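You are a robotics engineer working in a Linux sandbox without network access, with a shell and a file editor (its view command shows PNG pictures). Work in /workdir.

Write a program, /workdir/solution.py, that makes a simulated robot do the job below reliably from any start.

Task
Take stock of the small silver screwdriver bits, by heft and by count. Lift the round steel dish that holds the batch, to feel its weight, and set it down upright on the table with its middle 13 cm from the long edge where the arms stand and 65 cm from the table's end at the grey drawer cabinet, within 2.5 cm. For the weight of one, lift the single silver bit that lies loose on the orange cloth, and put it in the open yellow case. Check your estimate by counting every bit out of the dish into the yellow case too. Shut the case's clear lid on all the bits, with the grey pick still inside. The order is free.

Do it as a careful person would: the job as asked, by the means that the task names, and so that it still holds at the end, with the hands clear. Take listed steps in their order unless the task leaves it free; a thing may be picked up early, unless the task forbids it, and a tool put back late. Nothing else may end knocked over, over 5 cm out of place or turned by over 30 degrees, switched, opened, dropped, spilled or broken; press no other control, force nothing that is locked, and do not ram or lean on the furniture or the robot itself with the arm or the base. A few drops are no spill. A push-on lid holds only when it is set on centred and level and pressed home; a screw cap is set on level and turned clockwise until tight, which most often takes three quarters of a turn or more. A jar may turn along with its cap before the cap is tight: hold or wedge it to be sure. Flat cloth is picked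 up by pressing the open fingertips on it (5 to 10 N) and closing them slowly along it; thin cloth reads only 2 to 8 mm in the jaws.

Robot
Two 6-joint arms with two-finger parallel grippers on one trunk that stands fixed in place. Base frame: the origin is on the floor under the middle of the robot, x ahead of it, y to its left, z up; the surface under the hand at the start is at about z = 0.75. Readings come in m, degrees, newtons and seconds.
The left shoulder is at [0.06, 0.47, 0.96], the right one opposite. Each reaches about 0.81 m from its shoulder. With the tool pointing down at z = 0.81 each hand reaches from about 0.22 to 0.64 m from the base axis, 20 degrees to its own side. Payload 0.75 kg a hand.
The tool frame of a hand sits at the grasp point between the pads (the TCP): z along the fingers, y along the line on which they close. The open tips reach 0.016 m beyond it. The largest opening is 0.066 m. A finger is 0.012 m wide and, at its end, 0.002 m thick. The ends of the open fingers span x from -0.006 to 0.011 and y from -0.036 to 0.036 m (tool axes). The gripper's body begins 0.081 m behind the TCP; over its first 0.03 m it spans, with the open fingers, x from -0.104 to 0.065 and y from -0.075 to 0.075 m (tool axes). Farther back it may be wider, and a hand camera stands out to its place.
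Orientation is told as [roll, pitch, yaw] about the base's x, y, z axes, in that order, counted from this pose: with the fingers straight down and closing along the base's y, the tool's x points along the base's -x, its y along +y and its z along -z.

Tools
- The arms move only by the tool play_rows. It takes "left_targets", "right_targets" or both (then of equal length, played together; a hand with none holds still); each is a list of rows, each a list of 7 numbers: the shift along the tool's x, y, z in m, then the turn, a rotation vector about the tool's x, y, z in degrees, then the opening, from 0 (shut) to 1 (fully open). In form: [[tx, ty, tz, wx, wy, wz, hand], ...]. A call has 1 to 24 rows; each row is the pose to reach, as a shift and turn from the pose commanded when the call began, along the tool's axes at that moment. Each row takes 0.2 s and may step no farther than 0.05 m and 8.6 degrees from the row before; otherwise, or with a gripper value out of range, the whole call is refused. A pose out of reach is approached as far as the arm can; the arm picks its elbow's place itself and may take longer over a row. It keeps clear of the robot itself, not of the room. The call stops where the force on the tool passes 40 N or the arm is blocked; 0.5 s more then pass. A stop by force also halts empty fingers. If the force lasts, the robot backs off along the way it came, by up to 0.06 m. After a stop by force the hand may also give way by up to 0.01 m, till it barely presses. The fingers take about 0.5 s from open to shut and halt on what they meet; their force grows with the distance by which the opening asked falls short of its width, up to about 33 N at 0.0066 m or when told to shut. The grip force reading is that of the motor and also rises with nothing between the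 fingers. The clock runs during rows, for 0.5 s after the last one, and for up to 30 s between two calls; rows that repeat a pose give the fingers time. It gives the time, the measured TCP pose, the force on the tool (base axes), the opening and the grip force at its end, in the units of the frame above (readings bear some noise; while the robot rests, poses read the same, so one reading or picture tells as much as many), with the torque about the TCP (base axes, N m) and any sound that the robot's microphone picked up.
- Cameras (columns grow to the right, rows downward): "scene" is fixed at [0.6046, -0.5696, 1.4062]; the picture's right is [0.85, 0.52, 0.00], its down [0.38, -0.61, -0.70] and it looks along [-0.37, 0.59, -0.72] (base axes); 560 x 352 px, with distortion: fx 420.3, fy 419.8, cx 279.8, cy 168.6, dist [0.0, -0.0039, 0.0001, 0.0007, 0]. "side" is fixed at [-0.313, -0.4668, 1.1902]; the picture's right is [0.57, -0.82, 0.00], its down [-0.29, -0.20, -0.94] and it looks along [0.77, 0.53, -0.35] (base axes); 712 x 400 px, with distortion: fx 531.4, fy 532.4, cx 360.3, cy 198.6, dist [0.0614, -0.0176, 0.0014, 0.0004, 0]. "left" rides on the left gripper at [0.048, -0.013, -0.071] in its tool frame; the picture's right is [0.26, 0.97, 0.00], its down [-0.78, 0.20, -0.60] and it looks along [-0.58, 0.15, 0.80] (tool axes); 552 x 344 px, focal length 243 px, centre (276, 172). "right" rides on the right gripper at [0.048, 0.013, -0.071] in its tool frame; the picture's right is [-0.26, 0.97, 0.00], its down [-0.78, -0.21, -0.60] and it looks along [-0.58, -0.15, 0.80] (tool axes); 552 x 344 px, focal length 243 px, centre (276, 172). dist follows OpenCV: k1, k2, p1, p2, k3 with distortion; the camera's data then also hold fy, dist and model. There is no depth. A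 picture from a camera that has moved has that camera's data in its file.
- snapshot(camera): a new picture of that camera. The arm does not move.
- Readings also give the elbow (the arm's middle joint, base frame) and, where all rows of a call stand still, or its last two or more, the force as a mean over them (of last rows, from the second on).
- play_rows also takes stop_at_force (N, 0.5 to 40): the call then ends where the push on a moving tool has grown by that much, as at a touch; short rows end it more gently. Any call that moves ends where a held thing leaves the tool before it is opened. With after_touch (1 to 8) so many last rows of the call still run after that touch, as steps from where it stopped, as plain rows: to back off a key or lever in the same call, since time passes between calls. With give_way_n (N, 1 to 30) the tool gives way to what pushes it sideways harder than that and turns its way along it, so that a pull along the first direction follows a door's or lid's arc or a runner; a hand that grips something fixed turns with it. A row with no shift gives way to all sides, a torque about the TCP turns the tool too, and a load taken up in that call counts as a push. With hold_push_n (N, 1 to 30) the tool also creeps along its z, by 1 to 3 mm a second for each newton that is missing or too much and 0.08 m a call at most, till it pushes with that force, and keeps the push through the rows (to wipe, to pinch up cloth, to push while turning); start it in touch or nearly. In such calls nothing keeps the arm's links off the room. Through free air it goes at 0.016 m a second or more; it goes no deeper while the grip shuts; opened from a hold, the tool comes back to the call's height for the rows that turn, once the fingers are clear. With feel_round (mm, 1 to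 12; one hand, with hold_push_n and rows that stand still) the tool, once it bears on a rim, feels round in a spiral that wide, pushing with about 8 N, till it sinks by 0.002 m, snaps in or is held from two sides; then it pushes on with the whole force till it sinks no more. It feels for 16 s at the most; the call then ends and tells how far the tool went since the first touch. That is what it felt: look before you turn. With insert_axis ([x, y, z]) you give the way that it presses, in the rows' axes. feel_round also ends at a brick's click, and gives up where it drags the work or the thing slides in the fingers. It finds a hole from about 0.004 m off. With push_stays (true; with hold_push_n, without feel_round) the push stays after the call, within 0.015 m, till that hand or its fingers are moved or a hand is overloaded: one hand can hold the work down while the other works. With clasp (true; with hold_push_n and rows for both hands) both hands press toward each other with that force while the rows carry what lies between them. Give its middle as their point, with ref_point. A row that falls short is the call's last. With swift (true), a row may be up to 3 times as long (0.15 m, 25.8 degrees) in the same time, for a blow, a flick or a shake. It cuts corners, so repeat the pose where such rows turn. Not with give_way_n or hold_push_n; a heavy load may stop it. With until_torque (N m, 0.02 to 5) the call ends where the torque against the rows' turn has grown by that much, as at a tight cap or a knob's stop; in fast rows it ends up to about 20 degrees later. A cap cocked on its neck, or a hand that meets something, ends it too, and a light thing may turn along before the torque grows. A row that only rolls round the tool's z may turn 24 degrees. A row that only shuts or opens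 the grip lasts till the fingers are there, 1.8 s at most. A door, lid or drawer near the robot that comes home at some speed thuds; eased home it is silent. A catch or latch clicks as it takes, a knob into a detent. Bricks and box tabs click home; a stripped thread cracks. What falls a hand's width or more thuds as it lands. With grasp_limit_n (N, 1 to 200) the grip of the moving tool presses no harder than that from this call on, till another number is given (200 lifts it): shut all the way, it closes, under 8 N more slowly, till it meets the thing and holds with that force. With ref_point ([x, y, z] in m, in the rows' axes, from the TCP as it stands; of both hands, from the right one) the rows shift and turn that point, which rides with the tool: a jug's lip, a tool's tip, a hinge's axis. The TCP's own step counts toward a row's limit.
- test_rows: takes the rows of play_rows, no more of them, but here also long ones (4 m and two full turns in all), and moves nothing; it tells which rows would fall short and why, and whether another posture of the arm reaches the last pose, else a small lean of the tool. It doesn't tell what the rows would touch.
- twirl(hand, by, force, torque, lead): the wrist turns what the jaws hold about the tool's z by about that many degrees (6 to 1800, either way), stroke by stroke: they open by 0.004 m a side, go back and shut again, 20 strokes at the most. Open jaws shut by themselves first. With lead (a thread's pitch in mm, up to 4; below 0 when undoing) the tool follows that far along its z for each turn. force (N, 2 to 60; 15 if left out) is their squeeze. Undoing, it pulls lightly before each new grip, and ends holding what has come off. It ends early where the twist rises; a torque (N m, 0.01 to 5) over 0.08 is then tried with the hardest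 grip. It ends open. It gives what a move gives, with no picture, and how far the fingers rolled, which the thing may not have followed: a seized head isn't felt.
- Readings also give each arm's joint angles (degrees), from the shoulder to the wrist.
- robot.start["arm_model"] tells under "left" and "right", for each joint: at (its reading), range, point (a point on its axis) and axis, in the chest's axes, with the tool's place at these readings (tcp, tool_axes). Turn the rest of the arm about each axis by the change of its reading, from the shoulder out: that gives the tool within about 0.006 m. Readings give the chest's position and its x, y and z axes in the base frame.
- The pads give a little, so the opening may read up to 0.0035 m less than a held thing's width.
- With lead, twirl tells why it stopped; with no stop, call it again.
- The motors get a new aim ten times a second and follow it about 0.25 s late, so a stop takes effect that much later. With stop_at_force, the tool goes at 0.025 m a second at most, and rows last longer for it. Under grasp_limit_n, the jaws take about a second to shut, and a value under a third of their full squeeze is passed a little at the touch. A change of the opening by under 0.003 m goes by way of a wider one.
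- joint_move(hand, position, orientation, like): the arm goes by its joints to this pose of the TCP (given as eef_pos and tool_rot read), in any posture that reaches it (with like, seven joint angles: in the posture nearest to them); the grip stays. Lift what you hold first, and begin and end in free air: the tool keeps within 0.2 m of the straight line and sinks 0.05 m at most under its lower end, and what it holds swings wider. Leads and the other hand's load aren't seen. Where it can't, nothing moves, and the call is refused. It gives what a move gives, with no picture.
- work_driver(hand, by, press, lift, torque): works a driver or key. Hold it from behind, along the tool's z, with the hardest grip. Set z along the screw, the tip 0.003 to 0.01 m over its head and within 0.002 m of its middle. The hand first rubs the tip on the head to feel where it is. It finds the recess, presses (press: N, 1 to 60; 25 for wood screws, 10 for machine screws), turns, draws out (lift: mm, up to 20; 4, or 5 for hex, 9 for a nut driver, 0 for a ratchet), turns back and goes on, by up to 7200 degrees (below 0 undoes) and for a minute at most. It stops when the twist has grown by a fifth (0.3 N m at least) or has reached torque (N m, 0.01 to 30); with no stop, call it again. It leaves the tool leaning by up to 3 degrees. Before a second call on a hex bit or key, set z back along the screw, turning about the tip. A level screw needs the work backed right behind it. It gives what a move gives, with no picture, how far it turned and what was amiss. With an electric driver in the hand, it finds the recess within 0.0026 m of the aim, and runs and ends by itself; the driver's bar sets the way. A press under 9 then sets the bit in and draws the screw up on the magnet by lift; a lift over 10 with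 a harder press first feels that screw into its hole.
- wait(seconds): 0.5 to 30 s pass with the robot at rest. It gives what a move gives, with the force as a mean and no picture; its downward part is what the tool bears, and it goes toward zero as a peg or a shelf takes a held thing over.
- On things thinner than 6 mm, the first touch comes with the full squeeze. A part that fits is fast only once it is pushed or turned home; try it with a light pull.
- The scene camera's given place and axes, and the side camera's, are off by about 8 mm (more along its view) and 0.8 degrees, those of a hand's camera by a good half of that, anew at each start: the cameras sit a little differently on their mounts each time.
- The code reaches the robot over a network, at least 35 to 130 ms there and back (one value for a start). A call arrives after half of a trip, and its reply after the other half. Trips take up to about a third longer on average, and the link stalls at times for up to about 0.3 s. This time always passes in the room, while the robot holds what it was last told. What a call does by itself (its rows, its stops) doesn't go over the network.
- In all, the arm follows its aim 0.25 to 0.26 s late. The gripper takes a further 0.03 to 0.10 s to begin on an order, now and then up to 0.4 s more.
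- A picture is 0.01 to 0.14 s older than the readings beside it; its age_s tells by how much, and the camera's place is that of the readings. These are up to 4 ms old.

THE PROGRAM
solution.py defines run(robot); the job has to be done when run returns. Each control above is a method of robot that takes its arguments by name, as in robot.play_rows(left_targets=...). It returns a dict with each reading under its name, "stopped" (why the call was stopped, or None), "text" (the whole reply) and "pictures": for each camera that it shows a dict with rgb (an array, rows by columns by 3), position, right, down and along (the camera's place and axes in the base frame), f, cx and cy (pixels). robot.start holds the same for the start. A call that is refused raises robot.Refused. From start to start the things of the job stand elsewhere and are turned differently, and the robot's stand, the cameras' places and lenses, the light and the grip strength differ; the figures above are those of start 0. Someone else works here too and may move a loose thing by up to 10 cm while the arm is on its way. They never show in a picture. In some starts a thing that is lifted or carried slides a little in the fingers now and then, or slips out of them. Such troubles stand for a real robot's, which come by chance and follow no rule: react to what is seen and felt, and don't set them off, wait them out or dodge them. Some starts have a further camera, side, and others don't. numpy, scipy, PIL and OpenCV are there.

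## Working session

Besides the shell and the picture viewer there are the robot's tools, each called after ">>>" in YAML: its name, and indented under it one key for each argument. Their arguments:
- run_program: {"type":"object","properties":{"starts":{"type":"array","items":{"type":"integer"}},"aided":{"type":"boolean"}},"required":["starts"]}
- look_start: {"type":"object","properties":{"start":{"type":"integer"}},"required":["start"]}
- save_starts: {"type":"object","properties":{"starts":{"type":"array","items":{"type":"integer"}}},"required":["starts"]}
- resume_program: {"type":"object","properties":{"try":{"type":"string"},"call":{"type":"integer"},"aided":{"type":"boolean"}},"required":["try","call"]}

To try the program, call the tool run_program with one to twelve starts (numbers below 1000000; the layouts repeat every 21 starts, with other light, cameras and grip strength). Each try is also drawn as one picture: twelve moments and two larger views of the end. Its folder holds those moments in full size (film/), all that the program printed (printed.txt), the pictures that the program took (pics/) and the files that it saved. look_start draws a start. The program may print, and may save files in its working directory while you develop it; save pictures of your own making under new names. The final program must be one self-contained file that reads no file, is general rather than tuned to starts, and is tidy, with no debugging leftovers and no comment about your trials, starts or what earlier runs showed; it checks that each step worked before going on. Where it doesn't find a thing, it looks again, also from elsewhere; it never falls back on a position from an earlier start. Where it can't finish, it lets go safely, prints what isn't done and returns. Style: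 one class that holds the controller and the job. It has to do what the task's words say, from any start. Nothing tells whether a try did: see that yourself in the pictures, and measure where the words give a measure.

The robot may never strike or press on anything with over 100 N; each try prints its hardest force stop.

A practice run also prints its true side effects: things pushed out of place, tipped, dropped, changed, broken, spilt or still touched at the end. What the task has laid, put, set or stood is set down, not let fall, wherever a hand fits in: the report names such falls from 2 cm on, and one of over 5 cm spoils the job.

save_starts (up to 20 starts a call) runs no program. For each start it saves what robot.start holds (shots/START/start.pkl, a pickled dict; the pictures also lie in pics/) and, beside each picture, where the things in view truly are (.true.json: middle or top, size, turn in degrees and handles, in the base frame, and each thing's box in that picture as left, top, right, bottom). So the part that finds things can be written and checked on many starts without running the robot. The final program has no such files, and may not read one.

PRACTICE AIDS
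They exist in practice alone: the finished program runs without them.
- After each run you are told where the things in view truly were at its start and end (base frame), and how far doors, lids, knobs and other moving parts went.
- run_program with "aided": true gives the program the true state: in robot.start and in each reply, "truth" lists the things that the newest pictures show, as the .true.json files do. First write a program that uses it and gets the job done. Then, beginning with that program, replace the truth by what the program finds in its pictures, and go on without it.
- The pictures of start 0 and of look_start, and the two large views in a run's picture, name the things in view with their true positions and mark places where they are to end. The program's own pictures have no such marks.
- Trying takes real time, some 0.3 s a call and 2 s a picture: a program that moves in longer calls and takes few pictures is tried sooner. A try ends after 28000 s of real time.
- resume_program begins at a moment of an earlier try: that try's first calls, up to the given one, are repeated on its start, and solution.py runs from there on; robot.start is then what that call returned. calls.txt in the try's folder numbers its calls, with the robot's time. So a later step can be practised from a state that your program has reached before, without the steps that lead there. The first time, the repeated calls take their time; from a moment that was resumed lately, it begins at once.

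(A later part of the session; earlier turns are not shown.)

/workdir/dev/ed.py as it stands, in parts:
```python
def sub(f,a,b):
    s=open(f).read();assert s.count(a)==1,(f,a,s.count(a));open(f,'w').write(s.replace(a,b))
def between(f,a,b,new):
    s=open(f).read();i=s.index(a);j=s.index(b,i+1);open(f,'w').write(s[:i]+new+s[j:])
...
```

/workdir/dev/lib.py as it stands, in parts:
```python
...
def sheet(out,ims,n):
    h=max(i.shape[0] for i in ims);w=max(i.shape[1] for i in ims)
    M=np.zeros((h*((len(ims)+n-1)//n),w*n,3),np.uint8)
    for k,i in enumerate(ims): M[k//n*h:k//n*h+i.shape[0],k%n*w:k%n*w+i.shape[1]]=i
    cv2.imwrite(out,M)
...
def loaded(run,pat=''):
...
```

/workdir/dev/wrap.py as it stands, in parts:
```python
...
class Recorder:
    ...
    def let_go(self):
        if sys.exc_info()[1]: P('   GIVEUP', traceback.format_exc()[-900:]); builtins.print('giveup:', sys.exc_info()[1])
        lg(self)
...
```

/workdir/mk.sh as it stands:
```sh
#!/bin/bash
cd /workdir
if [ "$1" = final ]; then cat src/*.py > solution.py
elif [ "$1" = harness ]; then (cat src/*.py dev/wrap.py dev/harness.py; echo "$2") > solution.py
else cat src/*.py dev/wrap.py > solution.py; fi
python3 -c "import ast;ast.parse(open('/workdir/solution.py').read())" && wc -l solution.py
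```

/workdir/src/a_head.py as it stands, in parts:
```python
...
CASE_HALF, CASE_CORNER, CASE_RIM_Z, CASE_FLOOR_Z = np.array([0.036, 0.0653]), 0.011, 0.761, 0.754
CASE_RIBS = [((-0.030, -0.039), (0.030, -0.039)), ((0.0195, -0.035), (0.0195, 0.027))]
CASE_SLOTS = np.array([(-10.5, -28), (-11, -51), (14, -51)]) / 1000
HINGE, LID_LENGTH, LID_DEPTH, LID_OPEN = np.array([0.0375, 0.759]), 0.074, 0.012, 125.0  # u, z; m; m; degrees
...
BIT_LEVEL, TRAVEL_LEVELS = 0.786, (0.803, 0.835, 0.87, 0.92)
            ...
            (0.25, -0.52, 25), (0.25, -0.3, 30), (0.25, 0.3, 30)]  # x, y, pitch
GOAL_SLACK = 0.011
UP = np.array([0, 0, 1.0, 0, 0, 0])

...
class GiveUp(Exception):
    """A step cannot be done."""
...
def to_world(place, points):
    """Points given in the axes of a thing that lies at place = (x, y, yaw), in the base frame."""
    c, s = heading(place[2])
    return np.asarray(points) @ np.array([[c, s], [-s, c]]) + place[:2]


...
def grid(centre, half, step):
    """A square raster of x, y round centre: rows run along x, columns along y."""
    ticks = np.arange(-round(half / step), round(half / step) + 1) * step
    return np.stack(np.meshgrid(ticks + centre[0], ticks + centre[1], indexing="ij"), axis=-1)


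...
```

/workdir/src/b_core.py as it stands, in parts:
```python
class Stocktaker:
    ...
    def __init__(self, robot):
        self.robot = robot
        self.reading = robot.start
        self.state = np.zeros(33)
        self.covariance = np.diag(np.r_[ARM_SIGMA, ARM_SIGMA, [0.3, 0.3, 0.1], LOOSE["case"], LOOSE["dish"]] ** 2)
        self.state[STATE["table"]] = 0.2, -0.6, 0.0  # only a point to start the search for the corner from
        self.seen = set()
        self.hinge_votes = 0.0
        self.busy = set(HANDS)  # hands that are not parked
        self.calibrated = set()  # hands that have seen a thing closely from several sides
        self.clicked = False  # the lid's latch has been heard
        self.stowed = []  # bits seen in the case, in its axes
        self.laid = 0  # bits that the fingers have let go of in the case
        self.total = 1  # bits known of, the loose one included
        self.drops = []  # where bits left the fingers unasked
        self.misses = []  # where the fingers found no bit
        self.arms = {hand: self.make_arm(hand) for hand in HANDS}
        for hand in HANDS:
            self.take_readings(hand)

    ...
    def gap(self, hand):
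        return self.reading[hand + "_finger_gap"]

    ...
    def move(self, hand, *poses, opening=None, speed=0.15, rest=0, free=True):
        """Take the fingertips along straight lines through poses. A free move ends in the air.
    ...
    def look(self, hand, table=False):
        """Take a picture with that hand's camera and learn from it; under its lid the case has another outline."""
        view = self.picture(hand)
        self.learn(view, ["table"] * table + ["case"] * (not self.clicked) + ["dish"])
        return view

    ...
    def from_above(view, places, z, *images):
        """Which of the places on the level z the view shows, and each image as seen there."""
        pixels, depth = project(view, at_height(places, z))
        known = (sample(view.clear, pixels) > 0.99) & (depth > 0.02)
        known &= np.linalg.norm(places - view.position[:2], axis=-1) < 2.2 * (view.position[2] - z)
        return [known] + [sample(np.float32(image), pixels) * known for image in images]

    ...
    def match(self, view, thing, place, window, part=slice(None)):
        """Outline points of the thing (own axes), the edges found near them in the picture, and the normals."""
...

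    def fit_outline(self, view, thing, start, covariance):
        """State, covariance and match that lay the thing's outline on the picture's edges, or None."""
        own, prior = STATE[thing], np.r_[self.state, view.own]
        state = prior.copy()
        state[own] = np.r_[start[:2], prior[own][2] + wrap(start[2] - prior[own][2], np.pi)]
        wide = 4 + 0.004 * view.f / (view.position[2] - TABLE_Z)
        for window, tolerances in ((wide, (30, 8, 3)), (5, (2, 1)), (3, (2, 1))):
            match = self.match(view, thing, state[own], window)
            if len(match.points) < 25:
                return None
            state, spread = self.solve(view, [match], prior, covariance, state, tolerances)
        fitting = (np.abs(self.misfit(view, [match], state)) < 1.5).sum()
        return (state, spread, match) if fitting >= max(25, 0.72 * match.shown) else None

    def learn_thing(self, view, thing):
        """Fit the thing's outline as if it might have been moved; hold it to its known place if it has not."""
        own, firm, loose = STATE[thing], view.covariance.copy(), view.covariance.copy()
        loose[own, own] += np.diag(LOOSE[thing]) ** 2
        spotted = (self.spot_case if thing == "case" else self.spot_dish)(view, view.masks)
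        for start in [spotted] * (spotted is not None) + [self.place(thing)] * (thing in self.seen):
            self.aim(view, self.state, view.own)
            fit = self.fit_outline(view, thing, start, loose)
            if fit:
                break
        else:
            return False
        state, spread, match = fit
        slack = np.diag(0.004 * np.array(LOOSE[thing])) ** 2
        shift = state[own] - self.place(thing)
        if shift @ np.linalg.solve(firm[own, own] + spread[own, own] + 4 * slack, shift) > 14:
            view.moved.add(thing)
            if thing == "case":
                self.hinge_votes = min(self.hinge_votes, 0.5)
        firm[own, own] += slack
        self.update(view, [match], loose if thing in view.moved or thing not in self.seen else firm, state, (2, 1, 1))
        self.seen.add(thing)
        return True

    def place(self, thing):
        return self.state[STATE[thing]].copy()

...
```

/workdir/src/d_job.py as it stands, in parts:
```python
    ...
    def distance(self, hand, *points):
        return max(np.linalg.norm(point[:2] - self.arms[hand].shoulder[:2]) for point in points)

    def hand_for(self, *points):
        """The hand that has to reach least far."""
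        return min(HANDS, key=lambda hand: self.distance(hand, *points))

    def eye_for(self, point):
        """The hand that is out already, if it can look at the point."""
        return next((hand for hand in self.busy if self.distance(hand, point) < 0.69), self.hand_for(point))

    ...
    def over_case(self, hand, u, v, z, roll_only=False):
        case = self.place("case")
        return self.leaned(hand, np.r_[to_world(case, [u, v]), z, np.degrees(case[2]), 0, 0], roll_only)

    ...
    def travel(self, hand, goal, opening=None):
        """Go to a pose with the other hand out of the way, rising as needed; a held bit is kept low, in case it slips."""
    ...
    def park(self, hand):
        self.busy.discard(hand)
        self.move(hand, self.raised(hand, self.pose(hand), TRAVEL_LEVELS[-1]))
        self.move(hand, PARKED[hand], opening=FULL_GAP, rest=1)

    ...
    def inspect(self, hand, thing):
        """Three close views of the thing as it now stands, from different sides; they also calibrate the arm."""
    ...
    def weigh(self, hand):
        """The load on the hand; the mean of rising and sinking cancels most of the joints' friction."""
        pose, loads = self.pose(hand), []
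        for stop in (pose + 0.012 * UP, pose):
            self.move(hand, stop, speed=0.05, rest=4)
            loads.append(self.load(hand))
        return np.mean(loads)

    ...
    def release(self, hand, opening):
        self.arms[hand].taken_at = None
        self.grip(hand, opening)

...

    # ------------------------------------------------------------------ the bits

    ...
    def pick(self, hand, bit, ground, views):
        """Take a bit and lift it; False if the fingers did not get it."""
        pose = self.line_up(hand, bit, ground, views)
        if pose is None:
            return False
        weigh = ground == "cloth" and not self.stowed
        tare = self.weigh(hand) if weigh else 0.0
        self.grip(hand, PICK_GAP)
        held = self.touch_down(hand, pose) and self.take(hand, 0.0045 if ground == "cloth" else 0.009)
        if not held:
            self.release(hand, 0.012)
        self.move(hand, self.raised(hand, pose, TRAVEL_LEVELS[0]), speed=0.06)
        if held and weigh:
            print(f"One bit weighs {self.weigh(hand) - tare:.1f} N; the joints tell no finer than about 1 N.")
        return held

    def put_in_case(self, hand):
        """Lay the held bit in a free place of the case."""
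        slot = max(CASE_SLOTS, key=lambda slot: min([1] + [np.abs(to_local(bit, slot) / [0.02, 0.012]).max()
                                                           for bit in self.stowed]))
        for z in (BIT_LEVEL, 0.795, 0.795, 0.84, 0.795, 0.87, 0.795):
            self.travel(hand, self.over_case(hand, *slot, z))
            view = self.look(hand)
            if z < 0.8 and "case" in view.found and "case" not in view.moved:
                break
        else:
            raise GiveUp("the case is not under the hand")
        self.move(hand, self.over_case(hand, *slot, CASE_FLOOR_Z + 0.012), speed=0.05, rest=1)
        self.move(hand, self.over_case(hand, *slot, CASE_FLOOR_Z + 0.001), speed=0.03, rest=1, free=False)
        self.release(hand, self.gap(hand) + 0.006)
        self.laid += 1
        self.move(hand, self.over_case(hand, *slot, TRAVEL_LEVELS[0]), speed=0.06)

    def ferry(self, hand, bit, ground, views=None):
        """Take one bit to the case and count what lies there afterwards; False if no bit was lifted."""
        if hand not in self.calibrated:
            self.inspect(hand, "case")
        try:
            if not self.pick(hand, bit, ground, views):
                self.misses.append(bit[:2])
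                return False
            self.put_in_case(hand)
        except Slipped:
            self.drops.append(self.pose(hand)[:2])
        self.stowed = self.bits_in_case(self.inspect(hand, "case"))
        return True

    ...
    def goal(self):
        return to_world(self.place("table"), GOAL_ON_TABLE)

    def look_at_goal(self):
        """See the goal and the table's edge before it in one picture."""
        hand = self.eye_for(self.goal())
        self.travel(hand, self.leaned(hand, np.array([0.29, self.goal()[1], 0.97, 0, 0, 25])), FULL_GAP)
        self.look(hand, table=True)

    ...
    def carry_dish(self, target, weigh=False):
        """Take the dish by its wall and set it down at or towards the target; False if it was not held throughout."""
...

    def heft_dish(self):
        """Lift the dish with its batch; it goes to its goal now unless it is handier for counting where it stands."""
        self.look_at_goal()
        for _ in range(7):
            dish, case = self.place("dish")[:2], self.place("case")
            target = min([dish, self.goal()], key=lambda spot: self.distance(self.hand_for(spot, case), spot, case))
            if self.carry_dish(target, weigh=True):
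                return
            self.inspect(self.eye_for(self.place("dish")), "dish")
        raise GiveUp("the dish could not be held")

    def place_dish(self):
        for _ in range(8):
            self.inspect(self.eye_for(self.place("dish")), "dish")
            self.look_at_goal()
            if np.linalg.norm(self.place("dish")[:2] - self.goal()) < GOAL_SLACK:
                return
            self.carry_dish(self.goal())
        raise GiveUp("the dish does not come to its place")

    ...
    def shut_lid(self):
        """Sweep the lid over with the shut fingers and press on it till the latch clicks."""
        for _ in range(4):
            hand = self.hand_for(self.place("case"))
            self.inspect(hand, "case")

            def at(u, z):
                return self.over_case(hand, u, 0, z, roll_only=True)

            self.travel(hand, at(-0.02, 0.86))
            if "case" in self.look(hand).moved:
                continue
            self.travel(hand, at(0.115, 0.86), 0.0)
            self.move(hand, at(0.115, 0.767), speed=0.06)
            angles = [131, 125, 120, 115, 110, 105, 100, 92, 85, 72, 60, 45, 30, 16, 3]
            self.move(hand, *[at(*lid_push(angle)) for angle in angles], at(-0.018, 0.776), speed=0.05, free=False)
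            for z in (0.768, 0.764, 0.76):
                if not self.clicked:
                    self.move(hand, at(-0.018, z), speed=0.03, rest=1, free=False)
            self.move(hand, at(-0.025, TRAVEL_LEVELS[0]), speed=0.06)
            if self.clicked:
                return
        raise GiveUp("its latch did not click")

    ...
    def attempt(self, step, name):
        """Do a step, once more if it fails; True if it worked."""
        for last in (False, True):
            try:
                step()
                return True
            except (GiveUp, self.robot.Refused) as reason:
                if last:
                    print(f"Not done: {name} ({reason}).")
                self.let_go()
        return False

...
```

```bash
cd /workdir; cat dev/wrap.py dev/harness.py dev/ed.py dev/sm.sh dev/lib.py dev/pics.py; ls; ls runs 2>/dev/null | tail -20
```

```text
# ---- development recorder ----
import pickle, time, traceback, sys, builtins
np.set_printoptions(suppress=True, linewidth=200, precision=4)
class Recorder:
    def __init__(self, robot):
        self._robot = robot; self.start = robot.start; self.Refused = robot.Refused
        self.log = [('start', {}, robot.start, '')]; self.views = []
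    def __getattr__(self, name):
        def call(**kw):
            r = getattr(self._robot, name)(**kw); self.log.append((name, kw, r, stack())); return r
        return call
def stack():
    f = sys._getframe(); out = []
    while f:
        n = f.f_code.co_name
        if hasattr(Stocktaker, n) and n not in ('work', 'attempt', 'play', 'move', 'follow', 'picture', 'look', 'learn'): out.append(n)
        f = f.f_back
    return '/'.join(out[::-1])
def run(robot):
    f = open('out.txt', 'w'); P = lambda *a: builtins.print(*a, file=f, flush=True)
    R = Recorder(robot); C = Stocktaker; mm = lambda v: (np.array(v) * 1e3).round(1).tolist()
    def hook(name, after):
        orig = getattr(C, name)
        def w(self, *a, **k):
            r = orig(self, *a, **k); after(self, r, a, k); return r
        setattr(C, name, w)
    def truth(n): return [t for t in [l for l in R.log if l[0] in ('snapshot', 'start')][-1][2].get('truth', []) if n in t['name']]
    def on_learn(J, r, a, k):
        v = a[0]; s = ''
        for t, n in (('case', 'yellow'), ('dish', 'steel parts')):
            if t in v.found:
                s += f' {t} {mm(v.found[t][:2])}' + (' %.1f' % np.degrees(v.found[t][2]) if t == 'case' else '') + ' MOVED' * (t in v.moved)
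                if truth(n): s += f' T{mm(truth(n)[0]["centre"][:2])}'
        P(len(R.log) - 1, stack(), v.hand[0], 'LOOK', s, ('table', mm(J.place('table')[:2]), round(float(np.degrees(J.place('table')[2])), 1), sorted(J.seen)) if 'table' in a[1] else '')
        d = {k: x for k, x in vars(v).items() if k not in ('rgb', 'masks', 'covariance', 'clear')}
        d.update(index=len(R.log) - 1, tag=stack(), all={t: J.place(t) for t in ('case', 'dish', 'table')}, mount=J.arms[v.hand].mount, mount_error=J.arms[v.hand].mount_error)
        R.views.append(d)
    def on_move(J, r, a, k):
        h = a[0]; e = J.pose(h) - a[-1]
        P(len(R.log) - 1, stack(), h[0], 't', J.reading['time_s'], 'to', mm(a[-1][:3]), np.round(a[-1][3:]).tolist(), 'err', mm(e[:3]), 'gap', J.gap(h), 'Fz', J.reading[h + '_wrist_force'][2], ('HOLD top %.3f' % max(p[2] for p in a[1:])) * (J.arms[h].taken_at is not None), J.reading.get('heard') or '')
    def on_bits(J, r, a, k): P('   BITS', stack(), [(*mm(b[:2]), round(np.degrees(b[2])), round(float(b[3]), 2)) for b in r[:6]], 'T', [mm(t['centre']) for t in truth('driver bit')])
    hook('learn', on_learn); hook('move', on_move)
    for n in ('bits_in_dish', 'bits_in_case', 'bits_on_cloth'): hook(n, on_bits)
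    hook('take', lambda J, r, a, k: P('   TAKE', r, J.gap(a[0])))
    def on_play(J, r, a, k):
        if not r: P('   STOP', len(R.log) - 1, J.reading['stopped'], J.reading['text'][-200:].replace(chr(10), ' '))
    hook('play', on_play)
    lg = C.let_go
    def let_go(self):
        if sys.exc_info()[1]: P('   GIVEUP', traceback.format_exc()[-900:]); builtins.print('giveup:', sys.exc_info()[1])
        lg(self)
    C.let_go = let_go
    si = Slipped.__init__
    def slipped(self): P('   SLIPPED', len(R.log) - 1, R.log[-1][2]['stopped'], R.log[-1][2].get('heard')); builtins.print('slipped at', len(R.log) - 1, stack()); si(self)
    Slipped.__init__ = slipped
    try:
        (disturbed(R, P) if "disturbed" in globals() else C(R)).work()
    except Exception:
        traceback.print_exc()
    finally:
        pickle.dump(R.log, open('log.pkl', 'wb')); pickle.dump(R.views, open('views.pkl', 'wb'))

# ---- development harness: displace a thing first, then let the program believe it is still at its old place ----
def disturbed(R, P):
    C = Stocktaker
    seed = int(abs(sum(R.start['left_eef_pos']) * 1e4 + sum(R.start['right_tool_rot']) * 1e3 + R.start['left_wrist_force'][0] * 70)); rng = np.random.default_rng(seed + SALT)
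    kind = KINDS[rng.integers(len(KINDS))]
    J = C(R); J.survey(); old = {t: J.place(t) for t in ('case', 'dish')}
    while True:
        d = heading(rng.uniform(0, 7)) * rng.uniform(0.05, 0.1)
        if kind == 'case' and -0.035 < d[0] < 0.07 and -0.04 < d[1] < CASE_DY: break
        if kind == 'dish' and J.room(dish_points(old['dish'][:2] + d, 0)) > 0.008 and old['dish'][0] + d[0] > 0.275 and old['dish'][0] + d[0] < old['case'][0] + 0.05: break
        if kind == 'bit':
            t = old['case'][:2] + [-0.083, 0.03] + d
            if t[0] > old['case'][0] - 0.145 and (np.abs(t - old['case'][:2] - [0.03, 0]) > [0.085, 0.085]).any(): break
    yaw = rng.uniform(-20, 20) if kind == 'case' else rng.uniform(-90, 90)
    print('HARNESS', kind, (d * 1e3).round(), round(yaw)); P('HARNESS', kind, d, yaw)
    if kind == 'case':
        h = J.hand_for(J.place('case')); J.inspect(h, 'case')
        J.travel(h, J.over_case(h, -0.005, -0.039, 0.79), 0.014); J.look(h)
        J.move(h, J.over_case(h, -0.005, -0.039, 0.7555), speed=.03, free=False); J.grip(h, 0)
        p = J.pose(h) + [*d, 0.001, yaw, 0, 0]
        J.move(h, p, speed=.04, free=False); J.grip(h, 0.012); J.move(h, p + 0.08 * UP, speed=0.06)
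    elif kind == 'dish':
        for _ in range(3):
            if J.carry_dish(old['dish'][:2] + d): break
    else:
        h = J.hand_for(J.place('case')); J.inspect(h, 'case')
        for _ in range(3):
            if J.pick(h, np.r_[old['case'][:2] + [-0.083, 0.03], np.pi / 2, 0.5], 'cloth', None): break
        p = J.leaned(h, np.r_[t, 0.751, J.pose(h)[3] * 0.5 + yaw * 0.7, 0, 0])
        J.travel(h, p + 0.03 * UP); J.move(h, p, speed=0.03, free=False); J.release(h, 0.012); J.move(h, p + 0.06 * UP)
    for h in list(J.busy): J.park(h)
    R.start = {**R.start, **J.reading, 'pictures': {h: R.snapshot(camera=h)['pictures'][h] for h in HANDS}}
    P('HARNESS done', len(R.log))
    K = C(R)
    for h in HANDS:
        for a in ('command', 'slip', 'lag'): setattr(K.arms[h], a, getattr(J.arms[h], a))
    if kind != 'bit':
        name = 'carry_dish' if kind == 'dish' else 'put_in_case'; orig = getattr(K, name); left = [1]
        def fooled(*a, **k):
            if left and (kind == 'case' or K.plan_carry(a[0])[0] in K.calibrated):
                left.pop(); K.state[STATE[kind]] = old[kind]; P('HARNESS fooled')
            return orig(*a, **k)
        setattr(K, name, fooled)
    return K
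def sub(f,a,b):
    s=open(f).read();assert s.count(a)==1,(f,a,s.count(a));open(f,'w').write(s.replace(a,b))
def between(f,a,b,new):
    s=open(f).read();i=s.index(a);j=s.index(b,i+1);open(f,'w').write(s[:i]+new+s[j:])
A,B,C,D=['/workdir/src/%s.py'%n for n in('a_head','b_core','c_bits','d_job')]
#!/bin/bash
for r in /workdir/runs/$1_start*; do echo "== $(basename $r)"; grep -E "TAKE|SLIP|STOP|GIVEUP|MOVED|BITS" $r/out.txt | sed -E 's/stow_loose_bit/loose/; s/fetch_from_cloth/ffc/; s/ T \[\[.*//; s/\{.*//; s/\.0,/,/g' | cut -c1-${2:-150}; done
import sys,time,pickle,glob,numpy as np,cv2
from types import SimpleNamespace
np.set_printoptions(suppress=True,linewidth=200,precision=2,formatter={'float':lambda v:'%6.1f'%v})
src=''.join(open(f).read() for f in sorted(glob.glob('/workdir/src/*.py')));exec(compile(src,'core','exec'))
def snaps(run):
    """start, and (index, tag, hand, last reading, reply) for each snapshot"""
    L=pickle.load(open(f'/workdir/runs/{run}/log.pkl','rb'))
    if isinstance(L[0],dict): return L[0],[(i,r['tag'],r['tag'][:-1],r,r) for i,r in enumerate(L) if 'taken' in r]
    out=[];last=L[0][2]
    for i,(n,kw,r,tag) in enumerate(L):
        if n=='snapshot': out.append((i,tag,kw['camera'],last,r))
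        elif 'left_eef_pos' in r: last=r
    return L[0][2],out
def views(run):
    start,S=snaps(run);J=Stocktaker(SimpleNamespace(start=start));done=set()
    for i,tag,h,last,r in S:
        J.reading=last;J.take_readings(h);v=J.make_view(h,r['pictures'][h]);v.tag=tag;v.index=i;v.truth=r.get('truth');v.run=run
        if h not in done: J.find_fingers([J.make_view(h,start['pictures'][h]),v]);done.add(h)
        yield J,v
def sheet(out,ims,n):
    h=max(i.shape[0] for i in ims);w=max(i.shape[1] for i in ims)
    M=np.zeros((h*((len(ims)+n-1)//n),w*n,3),np.uint8)
    for k,i in enumerate(ims): M[k//n*h:k//n*h+i.shape[0],k%n*w:k%n*w+i.shape[1]]=i
    cv2.imwrite(out,M)
def bgr(v): return (np.clip(v.rgb[:,:,::-1],0,1)*255).astype(np.uint8).copy()
def overlay(J,v):
    im=bgr(v)
    cs,_=cv2.findContours(np.uint8(v.clear),cv2.RETR_LIST,cv2.CHAIN_APPROX_NONE);cv2.drawContours(im,cs,-1,(255,0,255),1)
    for t in('table','case','dish'):
        p,n,z=outline(t);u,d=project(v,at_height(to_world(J.place(t),p),z))
        for a in u[(d>0.02)&(np.abs(u).max(1)<2000)]:cv2.circle(im,tuple(np.round(a).astype(int).tolist()),1,(0,255,0) if t in v.found or t=='table' else (255,128,0),-1)
    cv2.putText(im,f'{v.run[:3]}_{v.run[9:]} {v.index} {v.tag}',(3,14),0,0.5,(0,255,255),1)
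    return im
def cached(run):
    for v in pickle.load(open(f'/workdir/cache/{run}.pkl','rb')):
        v.rgb=np.float32(v.rgb);v.clear=np.float32(v.clear);yield v
J0=Stocktaker.__new__(Stocktaker)
def loaded(run,pat=''):
    import re
    L=pickle.load(open(f'/workdir/runs/{run}/log.pkl','rb'));J=Stocktaker(SimpleNamespace(start=L[0][2]))
    for d in pickle.load(open(f'/workdir/runs/{run}/views.pkl','rb')):
        if L[d['index']][0]!='snapshot' or not re.search(pat,d['tag']+f"#{d['index']}#"): continue
        v=SimpleNamespace(**d);r=L[v.index][2];v.run=run;v.truth=r.get('truth')
        J.arms[v.hand].mount,J.arms[v.hand].mount_error=v.mount,v.mount_error
        v.rgb=cv2.GaussianBlur(r['pictures'][v.hand]['rgb'].astype(np.float32)/255,(0,0),0.6)
        v.clear=J.clear_of_fingers(v);v.masks=J.colours(v)
        for t,p in v.all.items(): J.state[STATE[t]]=p
        yield J,v
# usage: pics.py out ncols scale run:tagpattern ...   (contact sheet of logged pictures)
import sys,pickle,cv2,numpy as np,re
out,n,sc=sys.argv[1],int(sys.argv[2]),float(sys.argv[3]);ims=[]
for a in sys.argv[4:]:
    run,pat=a.split(':');L=pickle.load(open(f'runs/{run}/log.pkl','rb'))
    for i,(name,kw,r,tag) in enumerate(L):
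        if name=='snapshot' and re.search(pat,f'{tag}#{i}#'):
            im=list(r['pictures'].values())[0]['rgb'][:,:,::-1].copy();im=cv2.resize(im,None,fx=sc,fy=sc,interpolation=cv2.INTER_AREA if sc<1 else cv2.INTER_CUBIC)
            cv2.putText(im,f'{run[4:]} {i} {tag}',(3,14),0,0.5,(0,255,0),1);ims.append(im)
h=max(i.shape[0] for i in ims);w=max(i.shape[1] for i in ims)
M=np.zeros((h*((len(ims)+n-1)//n),w*n,3),np.uint8)
for k,i in enumerate(ims): M[k//n*h:k//n*h+i.shape[0],k%n*w:k%n*w+i.shape[1]]=i
cv2.imwrite(out,M)
cache
cord2.pkl
dev
mk.sh
pics
runs
shots
solution.py
src
start0
view
013_start40
013_start41
013_start42
013_start43
013_start44
013_start45
013_start46
013_start47
013_start48
013_start49
013_start50
013_start51
014_start0
014_start1
014_start14
014_start18
014_start19
014_start2
014_start4
014_start8
```

```bash
cd /workdir; cat runs/014_start4/printed.txt | head -20; grep -n -E "HARNESS|SLIP|GIVEUP" runs/014_start4/out.txt | cut -c1-150; n=$(grep -n "SLIPPED" runs/014_start4/out.txt | head -1 | cut -d: -f1); sed -n "$((n-12)),$((n+45))p" runs/014_start4/out.txt | sed -E 's/\.0,/,/g' | cut -c1-210
```

```text
HARNESS case [58. 20.] -6
One bit weighs 0.0 N; the joints tell no finer than about 1 N.
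giveup: the case is not under the hand
One bit weighs -0.6 N; the joints tell no finer than about 1 N.
The dish with its batch weighs about 3.3 N.
slipped at 136 heft_dish/carry_dish
The dish with its batch weighs about 3.3 N.
giveup: the case is not under the hand
Not done: counting the bits into the case (the case is not under the hand).
giveup: the case is not under the hand
Not done: shutting the lid (bits are still out).
13:HARNESS case [0.058  0.0204] -6.4402054416693275
29:HARNESS done 30
70:HARNESS fooled
85:   GIVEUP Traceback (most recent call last):
160:   SLIPPED 136 stopped in row 19 (left hand): the held thing left the tool; the commanded pose is now the measured one None
218:   GIVEUP Traceback (most recent call last):
270:   GIVEUP Traceback (most recent call last):
124 heft_dish/carry_dish l LOOK  case [455.4, 108.4] -6.7 T[461, 109.0] dish [372.8, -100.0] T[380, -100.0] 
125 heft_dish/carry_dish/travel l t 198.9 to [340.4, -19.6, 819.2] [22, -25, 0.0] err [-0.5, -1.5, -0.5] gap 0.066 Fz 4.6  
126 heft_dish/carry_dish l LOOK  case [455.4, 108.5] -6.6 T[461, 109.0] dish [372.8, -100.1] T[380, -100.0] 
127 heft_dish/carry_dish/weigh l t 201.4 to [339.6, -20.8, 830.9] [22, -25, 0.0] err [-0.5, 0.5, -5.4] gap 0.066 Fz -7.2  
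128 heft_dish/carry_dish/weigh l t 203.2 to [339.6, -20.8, 818.9] [22, -25, 0.0] err [0.4, -1.2, 3.6] gap 0.066 Fz 4.5  
129 heft_dish/carry_dish l t 204.3 to [343.5, -27.6, 801.1] [22, -25, 0.0] err [0.2, 1.1, 0.1] gap 0.0301 Fz 3.4  
130 heft_dish/carry_dish l t 205.9 to [348.2, -39.4, 773.9] [22, -25, 0.0] err [1.1, 0.1, -0.6] gap 0.0301 Fz 5.2  
   TAKE True 0.0028
132 heft_dish/carry_dish l t 208.6 to [348.2, -39.4, 815.9] [22, -25, 0.0] err [-3, 4.2, -12.5] gap 0.0028 Fz -13.1 HOLD top 0.816 
133 heft_dish/carry_dish l t 209.8 to [348.2, -39.4, 829.9] [22, -25, 0.0] err [-1.3, -0.4, 0.2] gap 0.0028 Fz -12.3 HOLD top 0.830 
134 heft_dish/carry_dish/weigh l t 211.5 to [346.9, -39.8, 842.1] [22, -25, 0.0] err [0.3, -0.1, -0.0] gap 0.0028 Fz -12.7 HOLD top 0.842 
135 heft_dish/carry_dish/weigh l t 213.5 to [346.9, -39.8, 830.1] [22, -25, 0.0] err [-0.2, -0.6, 1.0] gap 0.0028 Fz 3.2 HOLD top 0.830 
   SLIPPED 136 stopped in row 19 (left hand): the held thing left the tool; the commanded pose is now the measured one None
138 heft_dish/carry_dish l t 220.6 to [321.4, 183.5, 883.8] [22, -27, -1.0] err [3.9, -5, 8.8] gap 0.0251 Fz -4.4  
139 heft_dish/inspect/look_at/travel l t 223.1 to [285.9, 107, 865.0] [-6, 0, 0.0] err [0.5, 0.2, -3.2] gap 0.0657 Fz 0.7  
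140 heft_dish/inspect/look_at l LOOK  case [455.5, 108.7] -6.5 T[461, 109.0] dish [347.4, 55.1] MOVED T[355, 55.0] 
141 heft_dish/inspect/look_at/travel l t 226.5 to [307.5, 112.6, 850.0] [-55, 0, 0.0] err [-0.2, -1.3, 1.2] gap 0.0657 Fz 1.5  
142 heft_dish/inspect/look_at l LOOK  dish [347.7, 55.2] T[355, 55.0] 
143 heft_dish/inspect/look_at/travel l t 229.4 to [360.1, 124.1, 845.0] [-100, 0, 0.0] err [-1.4, -0.1, -0.7] gap 0.0657 Fz 1.9  
144 heft_dish/inspect/look_at l LOOK  case [456.1, 108.8] -6.6 T[461, 109.0] dish [347.8, 55.1] T[355, 55.0] 
145 heft_dish/carry_dish/travel l t 235.0 to [305.8, 159, 873.6] [22, -25, 0.0] err [0.7, 1.5, 1.4] gap 0.0657 Fz -3.4  
146 heft_dish/carry_dish l LOOK  case [456.1, 108.8] -6.6 T[461, 109.0] dish [347.7, 54.9] T[355, 55.0] 
147 heft_dish/carry_dish/travel l t 237.3 to [315.3, 135.3, 819.2] [22, -25, 0.0] err [0.4, 0.7, -0.9] gap 0.0657 Fz 5.6  
148 heft_dish/carry_dish l LOOK  case [456.2, 108.8] -6.5 T[461, 109.0] dish [347.7, 54.8] T[355, 55.0] 
149 heft_dish/carry_dish/weigh l t 239.7 to [315.7, 135.8, 830.3] [22, -25, -0.0] err [-0.7, -0.7, -0.7] gap 0.0657 Fz -10.1  
150 heft_dish/carry_dish/weigh l t 241.6 to [315.7, 135.8, 818.3] [22, -25, -0.0] err [-0.5, -0.3, 0.9] gap 0.0657 Fz 6.0  
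151 heft_dish/carry_dish l t 242.8 to [318.4, 127.4, 801.1] [22, -25, 0.0] err [1, 0.9, 0.7] gap 0.0298 Fz 4.3  
152 heft_dish/carry_dish l t 244.3 to [323.1, 115.6, 773.9] [22, -25, 0.0] err [0.5, -0.1, -0.4] gap 0.0298 Fz 6.4  
   TAKE True 0.0025
154 heft_dish/carry_dish l t 246.9 to [323.1, 115.6, 815.9] [22, -25, 0.0] err [-3.5, 2.7, -5.7] gap 0.0025 Fz -13.4 HOLD top 0.816 
155 heft_dish/carry_dish l t 248.1 to [323.1, 115.6, 829.9] [22, -25, 0.0] err [0.1, 0.1, -0.7] gap 0.0025 Fz -11.8 HOLD top 0.830 
156 heft_dish/carry_dish/weigh l t 249.8 to [323.3, 115.8, 841.2] [22, -25, -0.0] err [0.3, 0.2, 0.1] gap 0.0025 Fz -13.3 HOLD top 0.841 
157 heft_dish/carry_dish/weigh l t 251.8 to [323.3, 115.8, 829.2] [22, -25, -0.0] err [-0.5, -1.6, 0.6] gap 0.0025 Fz 3.4 HOLD top 0.829 
158 heft_dish/carry_dish l t 252.8 to [323.3, 115.9, 815.9] [22, -25, 0.0] err [-0.8, -0.2, 0.4] gap 0.0025 Fz 2.8 HOLD top 0.816 
159 heft_dish/carry_dish l t 254.1 to [323.3, 115.9, 791.9] [22, -25, 0.0] err [1, 1.2, 0.3] gap 0.0025 Fz 4.9 HOLD top 0.792 
160 heft_dish/carry_dish l t 255.7 to [323.3, 115.9, 771.9] [22, -25, 0.0] err [0.8, 1.9, -0.5] gap 0.0025 Fz 5.5 HOLD top 0.772 
162 heft_dish/carry_dish l t 258.4 to [314.2, 140, 825.8] [22, -25, 0.0] err [4.1, -1.6, 5.5] gap 0.0254 Fz -8.2  
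163 count_out/inspect/look_at/travel l t 261.2 to [279.4, 68, 865.0] [-10, 0, 0.0] err [-1.2, 0.5, -2.5] gap 0.0654 Fz 0.0  
164 count_out/inspect/look_at l LOOK  dish [350.1, 55.6] T[357, 56.0] 
165 count_out/inspect/look_at/travel l t 264.4 to [310, 112.9, 850.0] [-55, 0, 0.0] err [-0, 1, 0.3] gap 0.0654 Fz -2.5  
166 count_out/inspect/look_at l LOOK  dish [350.3, 55.7] T[357, 56.0] 
167 count_out/inspect/look_at/travel l t 267.3 to [362.4, 124.7, 845.0] [-100, 0, 0.0] err [-0.4, -1.6, 1.0] gap 0.0654 Fz 0.9  
168 count_out/inspect/look_at l LOOK  case [457, 108.7] -6.3 T[463, 109.0] dish [349.9, 55.6] T[357, 56.0] 
   BITS count_out [(375.9, 55.6, 98, 0.35), (348.9, 27.6, 105, 0.32)] T [[452, 85, 756.0], [384, 54, 766.0], [358, 26, 766.0]]
169 count_out/ferry/pick/line_up/hover/travel l t 270.1 to [375.9, 55.6, 804.5] [-82, 0, 0.0] err [-0.1, -0.5, 0.2] gap 0.0654 Fz 0.8  
170 count_out/ferry/pick/line_up/hover l LOOK  dish [350, 55.6] T[357, 56.0] 
   BITS count_out/ferry/pick/line_up [(350, 28.6, 105, 0.29), (376, 55.6, 105, 0.27)] T [[452, 85, 756.0], [384, 54, 766.0], [358, 26, 766.0]]
172 count_out/ferry/pick/touch_down l t 273.3 to [376, 55.6, 773.5] [-75, 0, 0.0] err [0.6, -0.1, 0.1] gap 0.0177 Fz 5.0  
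173 count_out/ferry/pick/touch_down l t 274.7 to [376, 55.6, 762.5] [-75, 0, 0.0] err [-0.9, 0.4, 2.5] gap 0.0174 Fz 9.8  
174 count_out/ferry/pick/touch_down l t 275.8 to [376, 55.6, 775.0] [-75, 0, 0.0] err [-1.4, 2, -5.2] gap 0.0177 Fz -8.2  
175 count_out/ferry/pick/touch_down l t 276.8 to [376, 55.6, 769.0] [-75, 0, 0.0] err [0.5, -1.2, 1.3] gap 0.0177 Fz -5.9  
176 count_out/ferry/pick/touch_down l t 277.9 to [376, 55.6, 765.0] [-75, 0, 0.0] err [-0.3, -1.8, 2.4] gap 0.0177 Fz 4.9  
177 count_out/ferry/pick/touch_down l t 278.9 to [376, 55.6, 764.0] [-75, 0, 0.0] err [0.4, -1.2, 2.3] gap 0.0177 Fz 4.1  
178 count_out/ferry/pick/touch_down l t 279.9 to [376, 55.6, 763.0] [-75, 0, 0.0] err [0.3, -0.5, 2.2] gap 0.0177 Fz 5.3  
   TAKE True 0.0031
180 count_out/ferry/pick l t 282.4 to [376, 55.6, 803.0] [-75, 0, 0.0] err [-0.5, -0.2, -0.9] gap 0.0031 Fz -7.8 HOLD top 0.803 
181 count_out/ferry/put_in_case/travel l t 286.0 to [440.8, 59.1, 786.0] [-6, -2, -2.0] err [2.2, -1, 3.4] gap 0.0031 Fz 3.3 HOLD top 0.803 
182 count_out/ferry/put_in_case l LOOK  
```

View /workdir/start0/pics/000_scene.png

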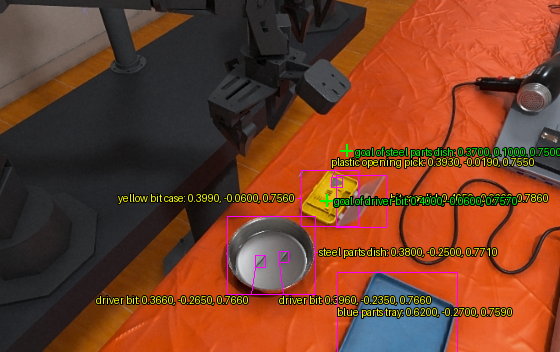

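```bash
cd /workdir; for r in runs/014_*; do echo "== $r"; grep -v -E "weigh" $r/printed.txt | cut -c1-120 | head -6; grep "shut_lid.* LOOK" $r/out.txt | head -1 | cut -c1-130; done; cat dev/casev.py dev/casetop.py; ls view | head -50
```

```text
== runs/014_start0
HARNESS bit [-62.  20.] 7
By count the batch is 2 bits; with the loose one, 3 lie in the case.
177 shut_lid/inspect/look_at r LOOK  case [388.4, -55.5] 0.6 T[397.0, -60.0] dish [375.9, -246.0] T[383.0, -251.0] 
== runs/014_start1
HARNESS case [ 51. -24.] -19
Traceback (most recent call last):
  File "solution.py", line 1293, in run
    (disturbed(R, P) if "disturbed" in globals() else C(R)).work()
     ~~~~~~~~~^^^^^^
  File "solution.py", line 1319, in disturbed
== runs/014_start14
HARNESS case [ 49. -19.] -10
giveup: the case is not under the hand
giveup: the case is nowhere to be seen
Not done: counting the bits into the case (the case is nowhere to be seen).
giveup: the case is nowhere to be seen
Not done: shutting the lid (bits are still out).
== runs/014_start18
HARNESS case [60.  2.] 16
By count the batch is 2 bits; with the loose one, 3 lie in the case.
giveup: a pose is out of the arm's reach
Not done: shutting the lid (a pose is out of the arm's reach).
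giveup: a pose is out of the arm's reach
173 shut_lid/inspect/look_at r LOOK  case [450.1, -67.3] 16.4 T[449.0, -61.0] dish [379.4, -256.7] T[380.0, -252.0] 
== runs/014_start19
HARNESS case [ 58. -10.] 0
Traceback (most recent call last):
  File "solution.py", line 1293, in run
    (disturbed(R, P) if "disturbed" in globals() else C(R)).work()
     ~~~~~~~~~^^^^^^
  File "solution.py", line 1319, in disturbed
== runs/014_start2
HARNESS case [61.  1.] -19
giveup: the case is not under the hand
By count the batch is 2 bits; with the loose one, 3 lie in the case.
giveup: a pose is out of the arm's reach
Not done: shutting the lid (a pose is out of the arm's reach).
giveup: a pose is out of the arm's reach
221 shut_lid/inspect/look_at l LOOK  case [413.2, 37.0] -19.1 T[418.0, 35.0] dish [309.0, 198.5] T[315.0, 197.0] 
== runs/014_start4
HARNESS case [58. 20.] -6
giveup: the case is not under the hand
slipped at 136 heft_dish/carry_dish
giveup: the case is not under the hand
Not done: counting the bits into the case (the case is not under the hand).
giveup: the case is not under the hand
== runs/014_start8
HARNESS case [ 60. -17.] -13
giveup: the case is not under the hand
By count the batch is 2 bits; with the loose one, 3 lie in the case.
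209 shut_lid/inspect/look_at l LOOK  case [417.1, 71.0] -11.9 T[417.0, 72.0] dish [319.6, 250.3] T[320.0, 252.0] 
exec(open('dev/lib.py').read())
# rectified case views of a count: run:first index
ims=[]
for a in sys.argv[1:]:
    run,i=a.split(':');vs=[(J,v) for J,v in loaded(run,'inspect') if v.index>=int(i) and 'case' in v.found][:3];J=vs[0][0]
    for J,v in vs:
        pl=to_world(v.found['case'],grid((0,0),0.07,0.0004)[70:-70])
        k,*c=J.from_above(v,pl,0.756,*cv2.split(v.rgb))
        im=np.uint8(np.clip(np.dstack(c[::-1]),0,1)*255)[::-1,::-1].copy();cv2.putText(im,f'{run[4:]} {v.index}',(3,14),0,.5,(0,255,0),1);ims.append(im)
    off=grid((0,0),0.07,0.001)[28:-28];k,m=np.sum([J.bit_marks(v,to_world(v.found['case'],off),'case') for _,v in vs if 'case' in v.found],0)
    ims.append(cv2.resize(np.uint8(255*np.dstack([m/np.maximum(k,1)]*3))[::-1,::-1],(351,211),interpolation=cv2.INTER_NEAREST))
sheet('view/a.png',ims,4)
exec(open('dev/lib.py').read())
ims=[]
for run,tags in (('006_start1',('near0','l0','end')),('007_start0',('near1','end')),('005_start8',('after',))):
    for v in cached(run) if glob.glob(f'cache/{run}.pkl') else []:
        if v.tag in tags and 'case' in v.found:
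            pl=to_world(v.found['case'],grid((0,0),0.08,0.0004))
            k,*c=J0.from_above(v,pl,0.756,*cv2.split(v.rgb))
            im=np.uint8(np.clip(np.dstack(c[::-1]),0,1)*255)[::-1,::-1].copy();cv2.putText(im,run+v.tag,(3,14),0,.5,(0,255,0),1);ims.append(im)
sheet('view/a.png',ims,3)
s=pickle.load(open('shots/0/start.pkl','rb'));print(s['arm_model']['left']['range'])
a.png
b.png
m_left.png
m_right.png
m_scene.png
```

```bash
cd /workdir; cat > dev/caseg.py <<'E'
exec(open('dev/lib.py').read())
# rectified last case view of each run with a 10 mm grid (u up, v left)
ims=[]
for run in sys.argv[1:]:
    vs=[(J,v) for J,v in loaded(run,'shut_lid/inspect') if 'case' in v.found];J,v=vs[1]
    off=grid((0,0),0.07,0.00025)[120:-120]
    k,*c=J.from_above(v,to_world(v.found['case'],off),0.756,*cv2.split(v.rgb))
    im=np.uint8(np.clip(np.dstack(c[::-1]),0,1)*255)[::-1,::-1].copy()
    for u in range(-30,31,10):
        for w in range(-60,61,10): cv2.circle(im,(280-4*w,160-4*u),1,(255,0,0),-1)
    cv2.putText(im,run,(3,14),0,.5,(0,255,0),1);ims.append(im)
sheet('view/a.png',ims,2)
E
python3 dev/caseg.py 013_start40 013_start41 013_start42 013_start44 013_start46 014_start0
```

```text
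(no output)
```

View /workdir/view/a.png

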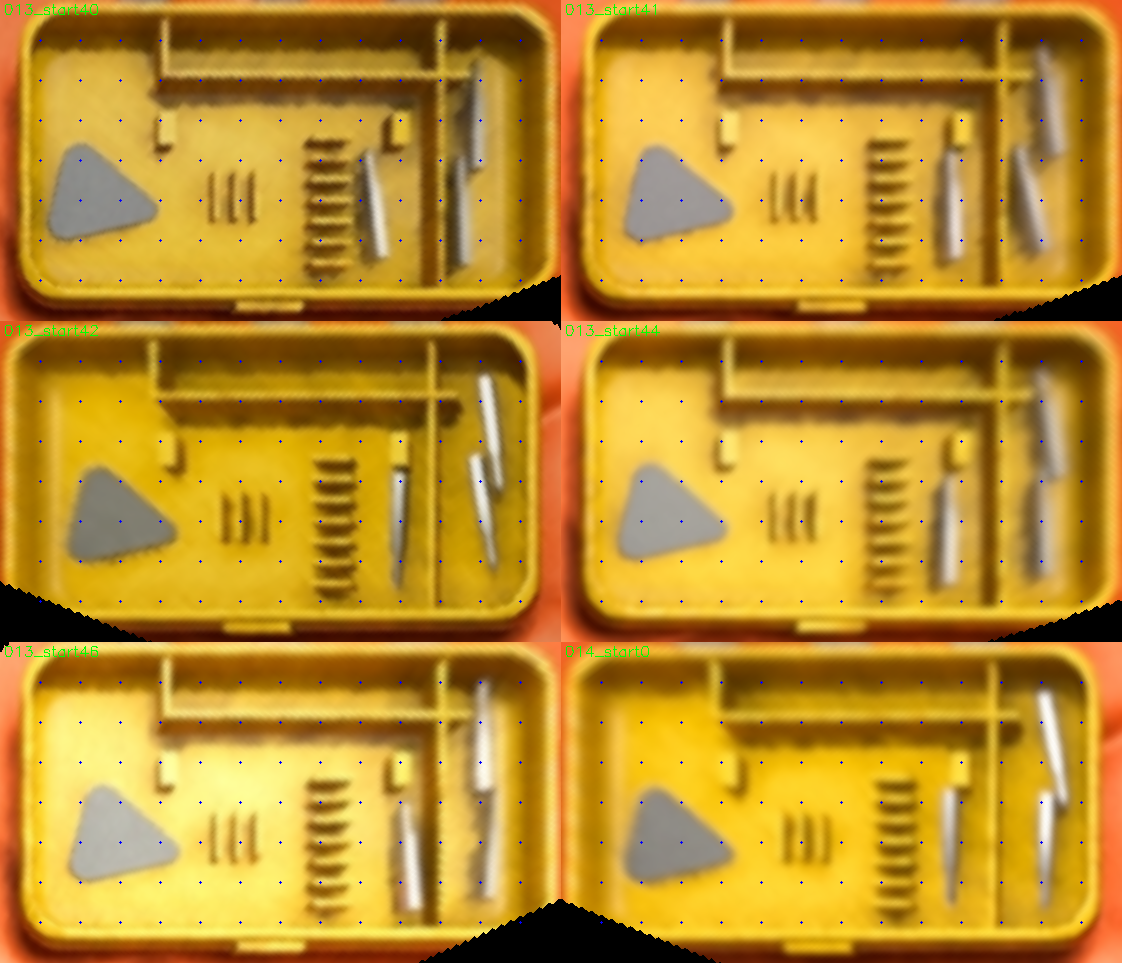

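```bash
cd /workdir; cat > /tmp/e.py <<'E'
exec(open('dev/ed.py').read())
sub(A,"CASE_SLOTS = np.array([(-10.5, -28), (-11, -51), (14, -51)]) / 1000","CASE_SLOTS = np.array([(-11.5, -28), (-13, -50), (14.5, -53)]) / 1000")
sub(A,"GOAL_SLACK = 0.011\n","CASE_VIEWS = [(0, BIT_LEVEL), (0, 0.81), (0, 0.87), (0.07, 0.88), (0.07, 0.93)]  # u, z of the hand that brings a bit\nGOAL_SLACK = 0.011\n")
between(D,"        for z in (BIT_LEVEL, 0.795, 0.795, 0.84","    def ferry",'''        vain = 0
        for _ in range(12):
            ahead, z = CASE_VIEWS[vain % len(CASE_VIEWS)]
            self.travel(hand, self.over_case(hand, slot[0] + ahead, slot[1], z))
            view = self.look(hand)
            if "case" in view.found and "case" not in view.moved:
                break
            vain = 0 if "case" in view.found else vain + 1
        else:
            raise GiveUp("the case is not under the hand")
        if vain:
            self.travel(hand, self.over_case(hand, *slot, BIT_LEVEL))
        self.move(hand, self.over_case(hand, *slot, CASE_FLOOR_Z + 0.013), speed=0.05, rest=1)
        self.move(hand, self.over_case(hand, *slot, CASE_FLOOR_Z + 0.003), speed=0.03, rest=1, free=False)
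        self.release(hand, self.gap(hand) + 0.004)  # opened wider, the fingers may jam between the ribs
        self.laid += 1
        self.move(hand, self.over_case(hand, *slot, TRAVEL_LEVELS[0]), speed=0.06)

''')
between(D,"    def heft_dish","    def place_dish",'''    def heft_dish(self):
        """Lift the dish with its batch; it goes to its goal now unless it is handier for counting where it stands."""
        self.look_at_goal()
        for _ in range(7):
            dish, case = self.place("dish")[:2], self.place("case")[:2]
            spots = [self.goal()] + [dish] * (np.linalg.norm(dish - case) > 0.15).item()
            target = min(spots, key=lambda spot: self.distance(self.hand_for(spot, case), spot, case))
            if self.carry_dish(target, weigh=True):
                return
            self.inspect(self.eye_for(self.place("dish")), "dish")
        raise GiveUp("the dish could not be held")

''')
sub(D,'''            spots = [self.goal()] + [dish] * (np.linalg.norm(dish - case) > 0.15).item()
''','''            spots = [self.goal(), dish] if np.linalg.norm(dish - case) > 0.15 else [self.goal()]
''')
sub(D,'''            hand = self.hand_for(self.place("case"))
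            self.inspect(hand, "case")

            def at''','''            hand = self.hand_for(to_world(self.place("case"), [BEHIND_LID, 0]))
            self.inspect(hand, "case")

            def at''')
sub(D,"at(0.115, 0.86)","at(BEHIND_LID, 0.86)");sub(D,"at(0.115, 0.767)","at(BEHIND_LID, 0.767)")
sub(A,"GOAL_SLACK = 0.011\n","BEHIND_LID = 0.115\nGOAL_SLACK = 0.011\n")
between(D,"    def let_go","    # ------------------------------------------------------------------ the bits",'''    def let_go(self):
        """Set down what a hand still holds, and take both hands away."""
        for hand in list(self.busy):
            arm, pose = self.arms[hand], self.pose(hand)
            level, arm.taken_at = arm.taken_at, None
            try:
                if level is not None:
                    self.move(hand, pose + UP * (level - pose[2]), speed=0.04, free=False)
                    self.release(hand, self.gap(hand) + 0.008)
                self.park(hand)
            except self.failures as reason:
                print(f"Not done: taking the {hand} hand away ({reason}).")

''')
sub(D,"except (GiveUp, self.robot.Refused) as reason","except self.failures as reason")
sub(B,"        self.reading = robot.start\n","        self.reading = robot.start\n        self.failures = (GiveUp, robot.Refused, np.linalg.LinAlgError)\n")
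sub(D,'''print(f"One bit weighs {self.weigh(hand) - tare:.1f} N; the joints tell no finer than about 1 N.")''','''print(f"One bit weighs {max(self.weigh(hand) - tare, 0):.1f} N; the joints tell no finer than about 1 N.")''')
sub(B,'''    def fit_outline(self, view, thing, start, covariance):
        """State, covariance and match that lay the thing's outline on the picture's edges, or None."""''','''    def fit_outline(self, view, thing, start, covariance, share):
        """State, covariance and match that lay at least that share of the outline on the picture's edges, or None."""''')
sub(B,"max(25, 0.72 * match.shown)","max(25, share * match.shown)")
sub(B,"fit = self.fit_outline(view, thing, start, loose)",'''fit = self.fit_outline(view, thing, start, loose, 0.6 if thing == "case" and start is spotted else 0.72)''')
E
python3 /tmp/e.py && ./mk.sh && awk 'length>120{print FILENAME": "FNR": "length}' src/*.py
```

```text
1309 solution.py
src/c_bits.py: 36: 121
src/c_bits.py: 48: 121
src/d_job.py: 49: 122
src/d_job.py: 339: 121
```

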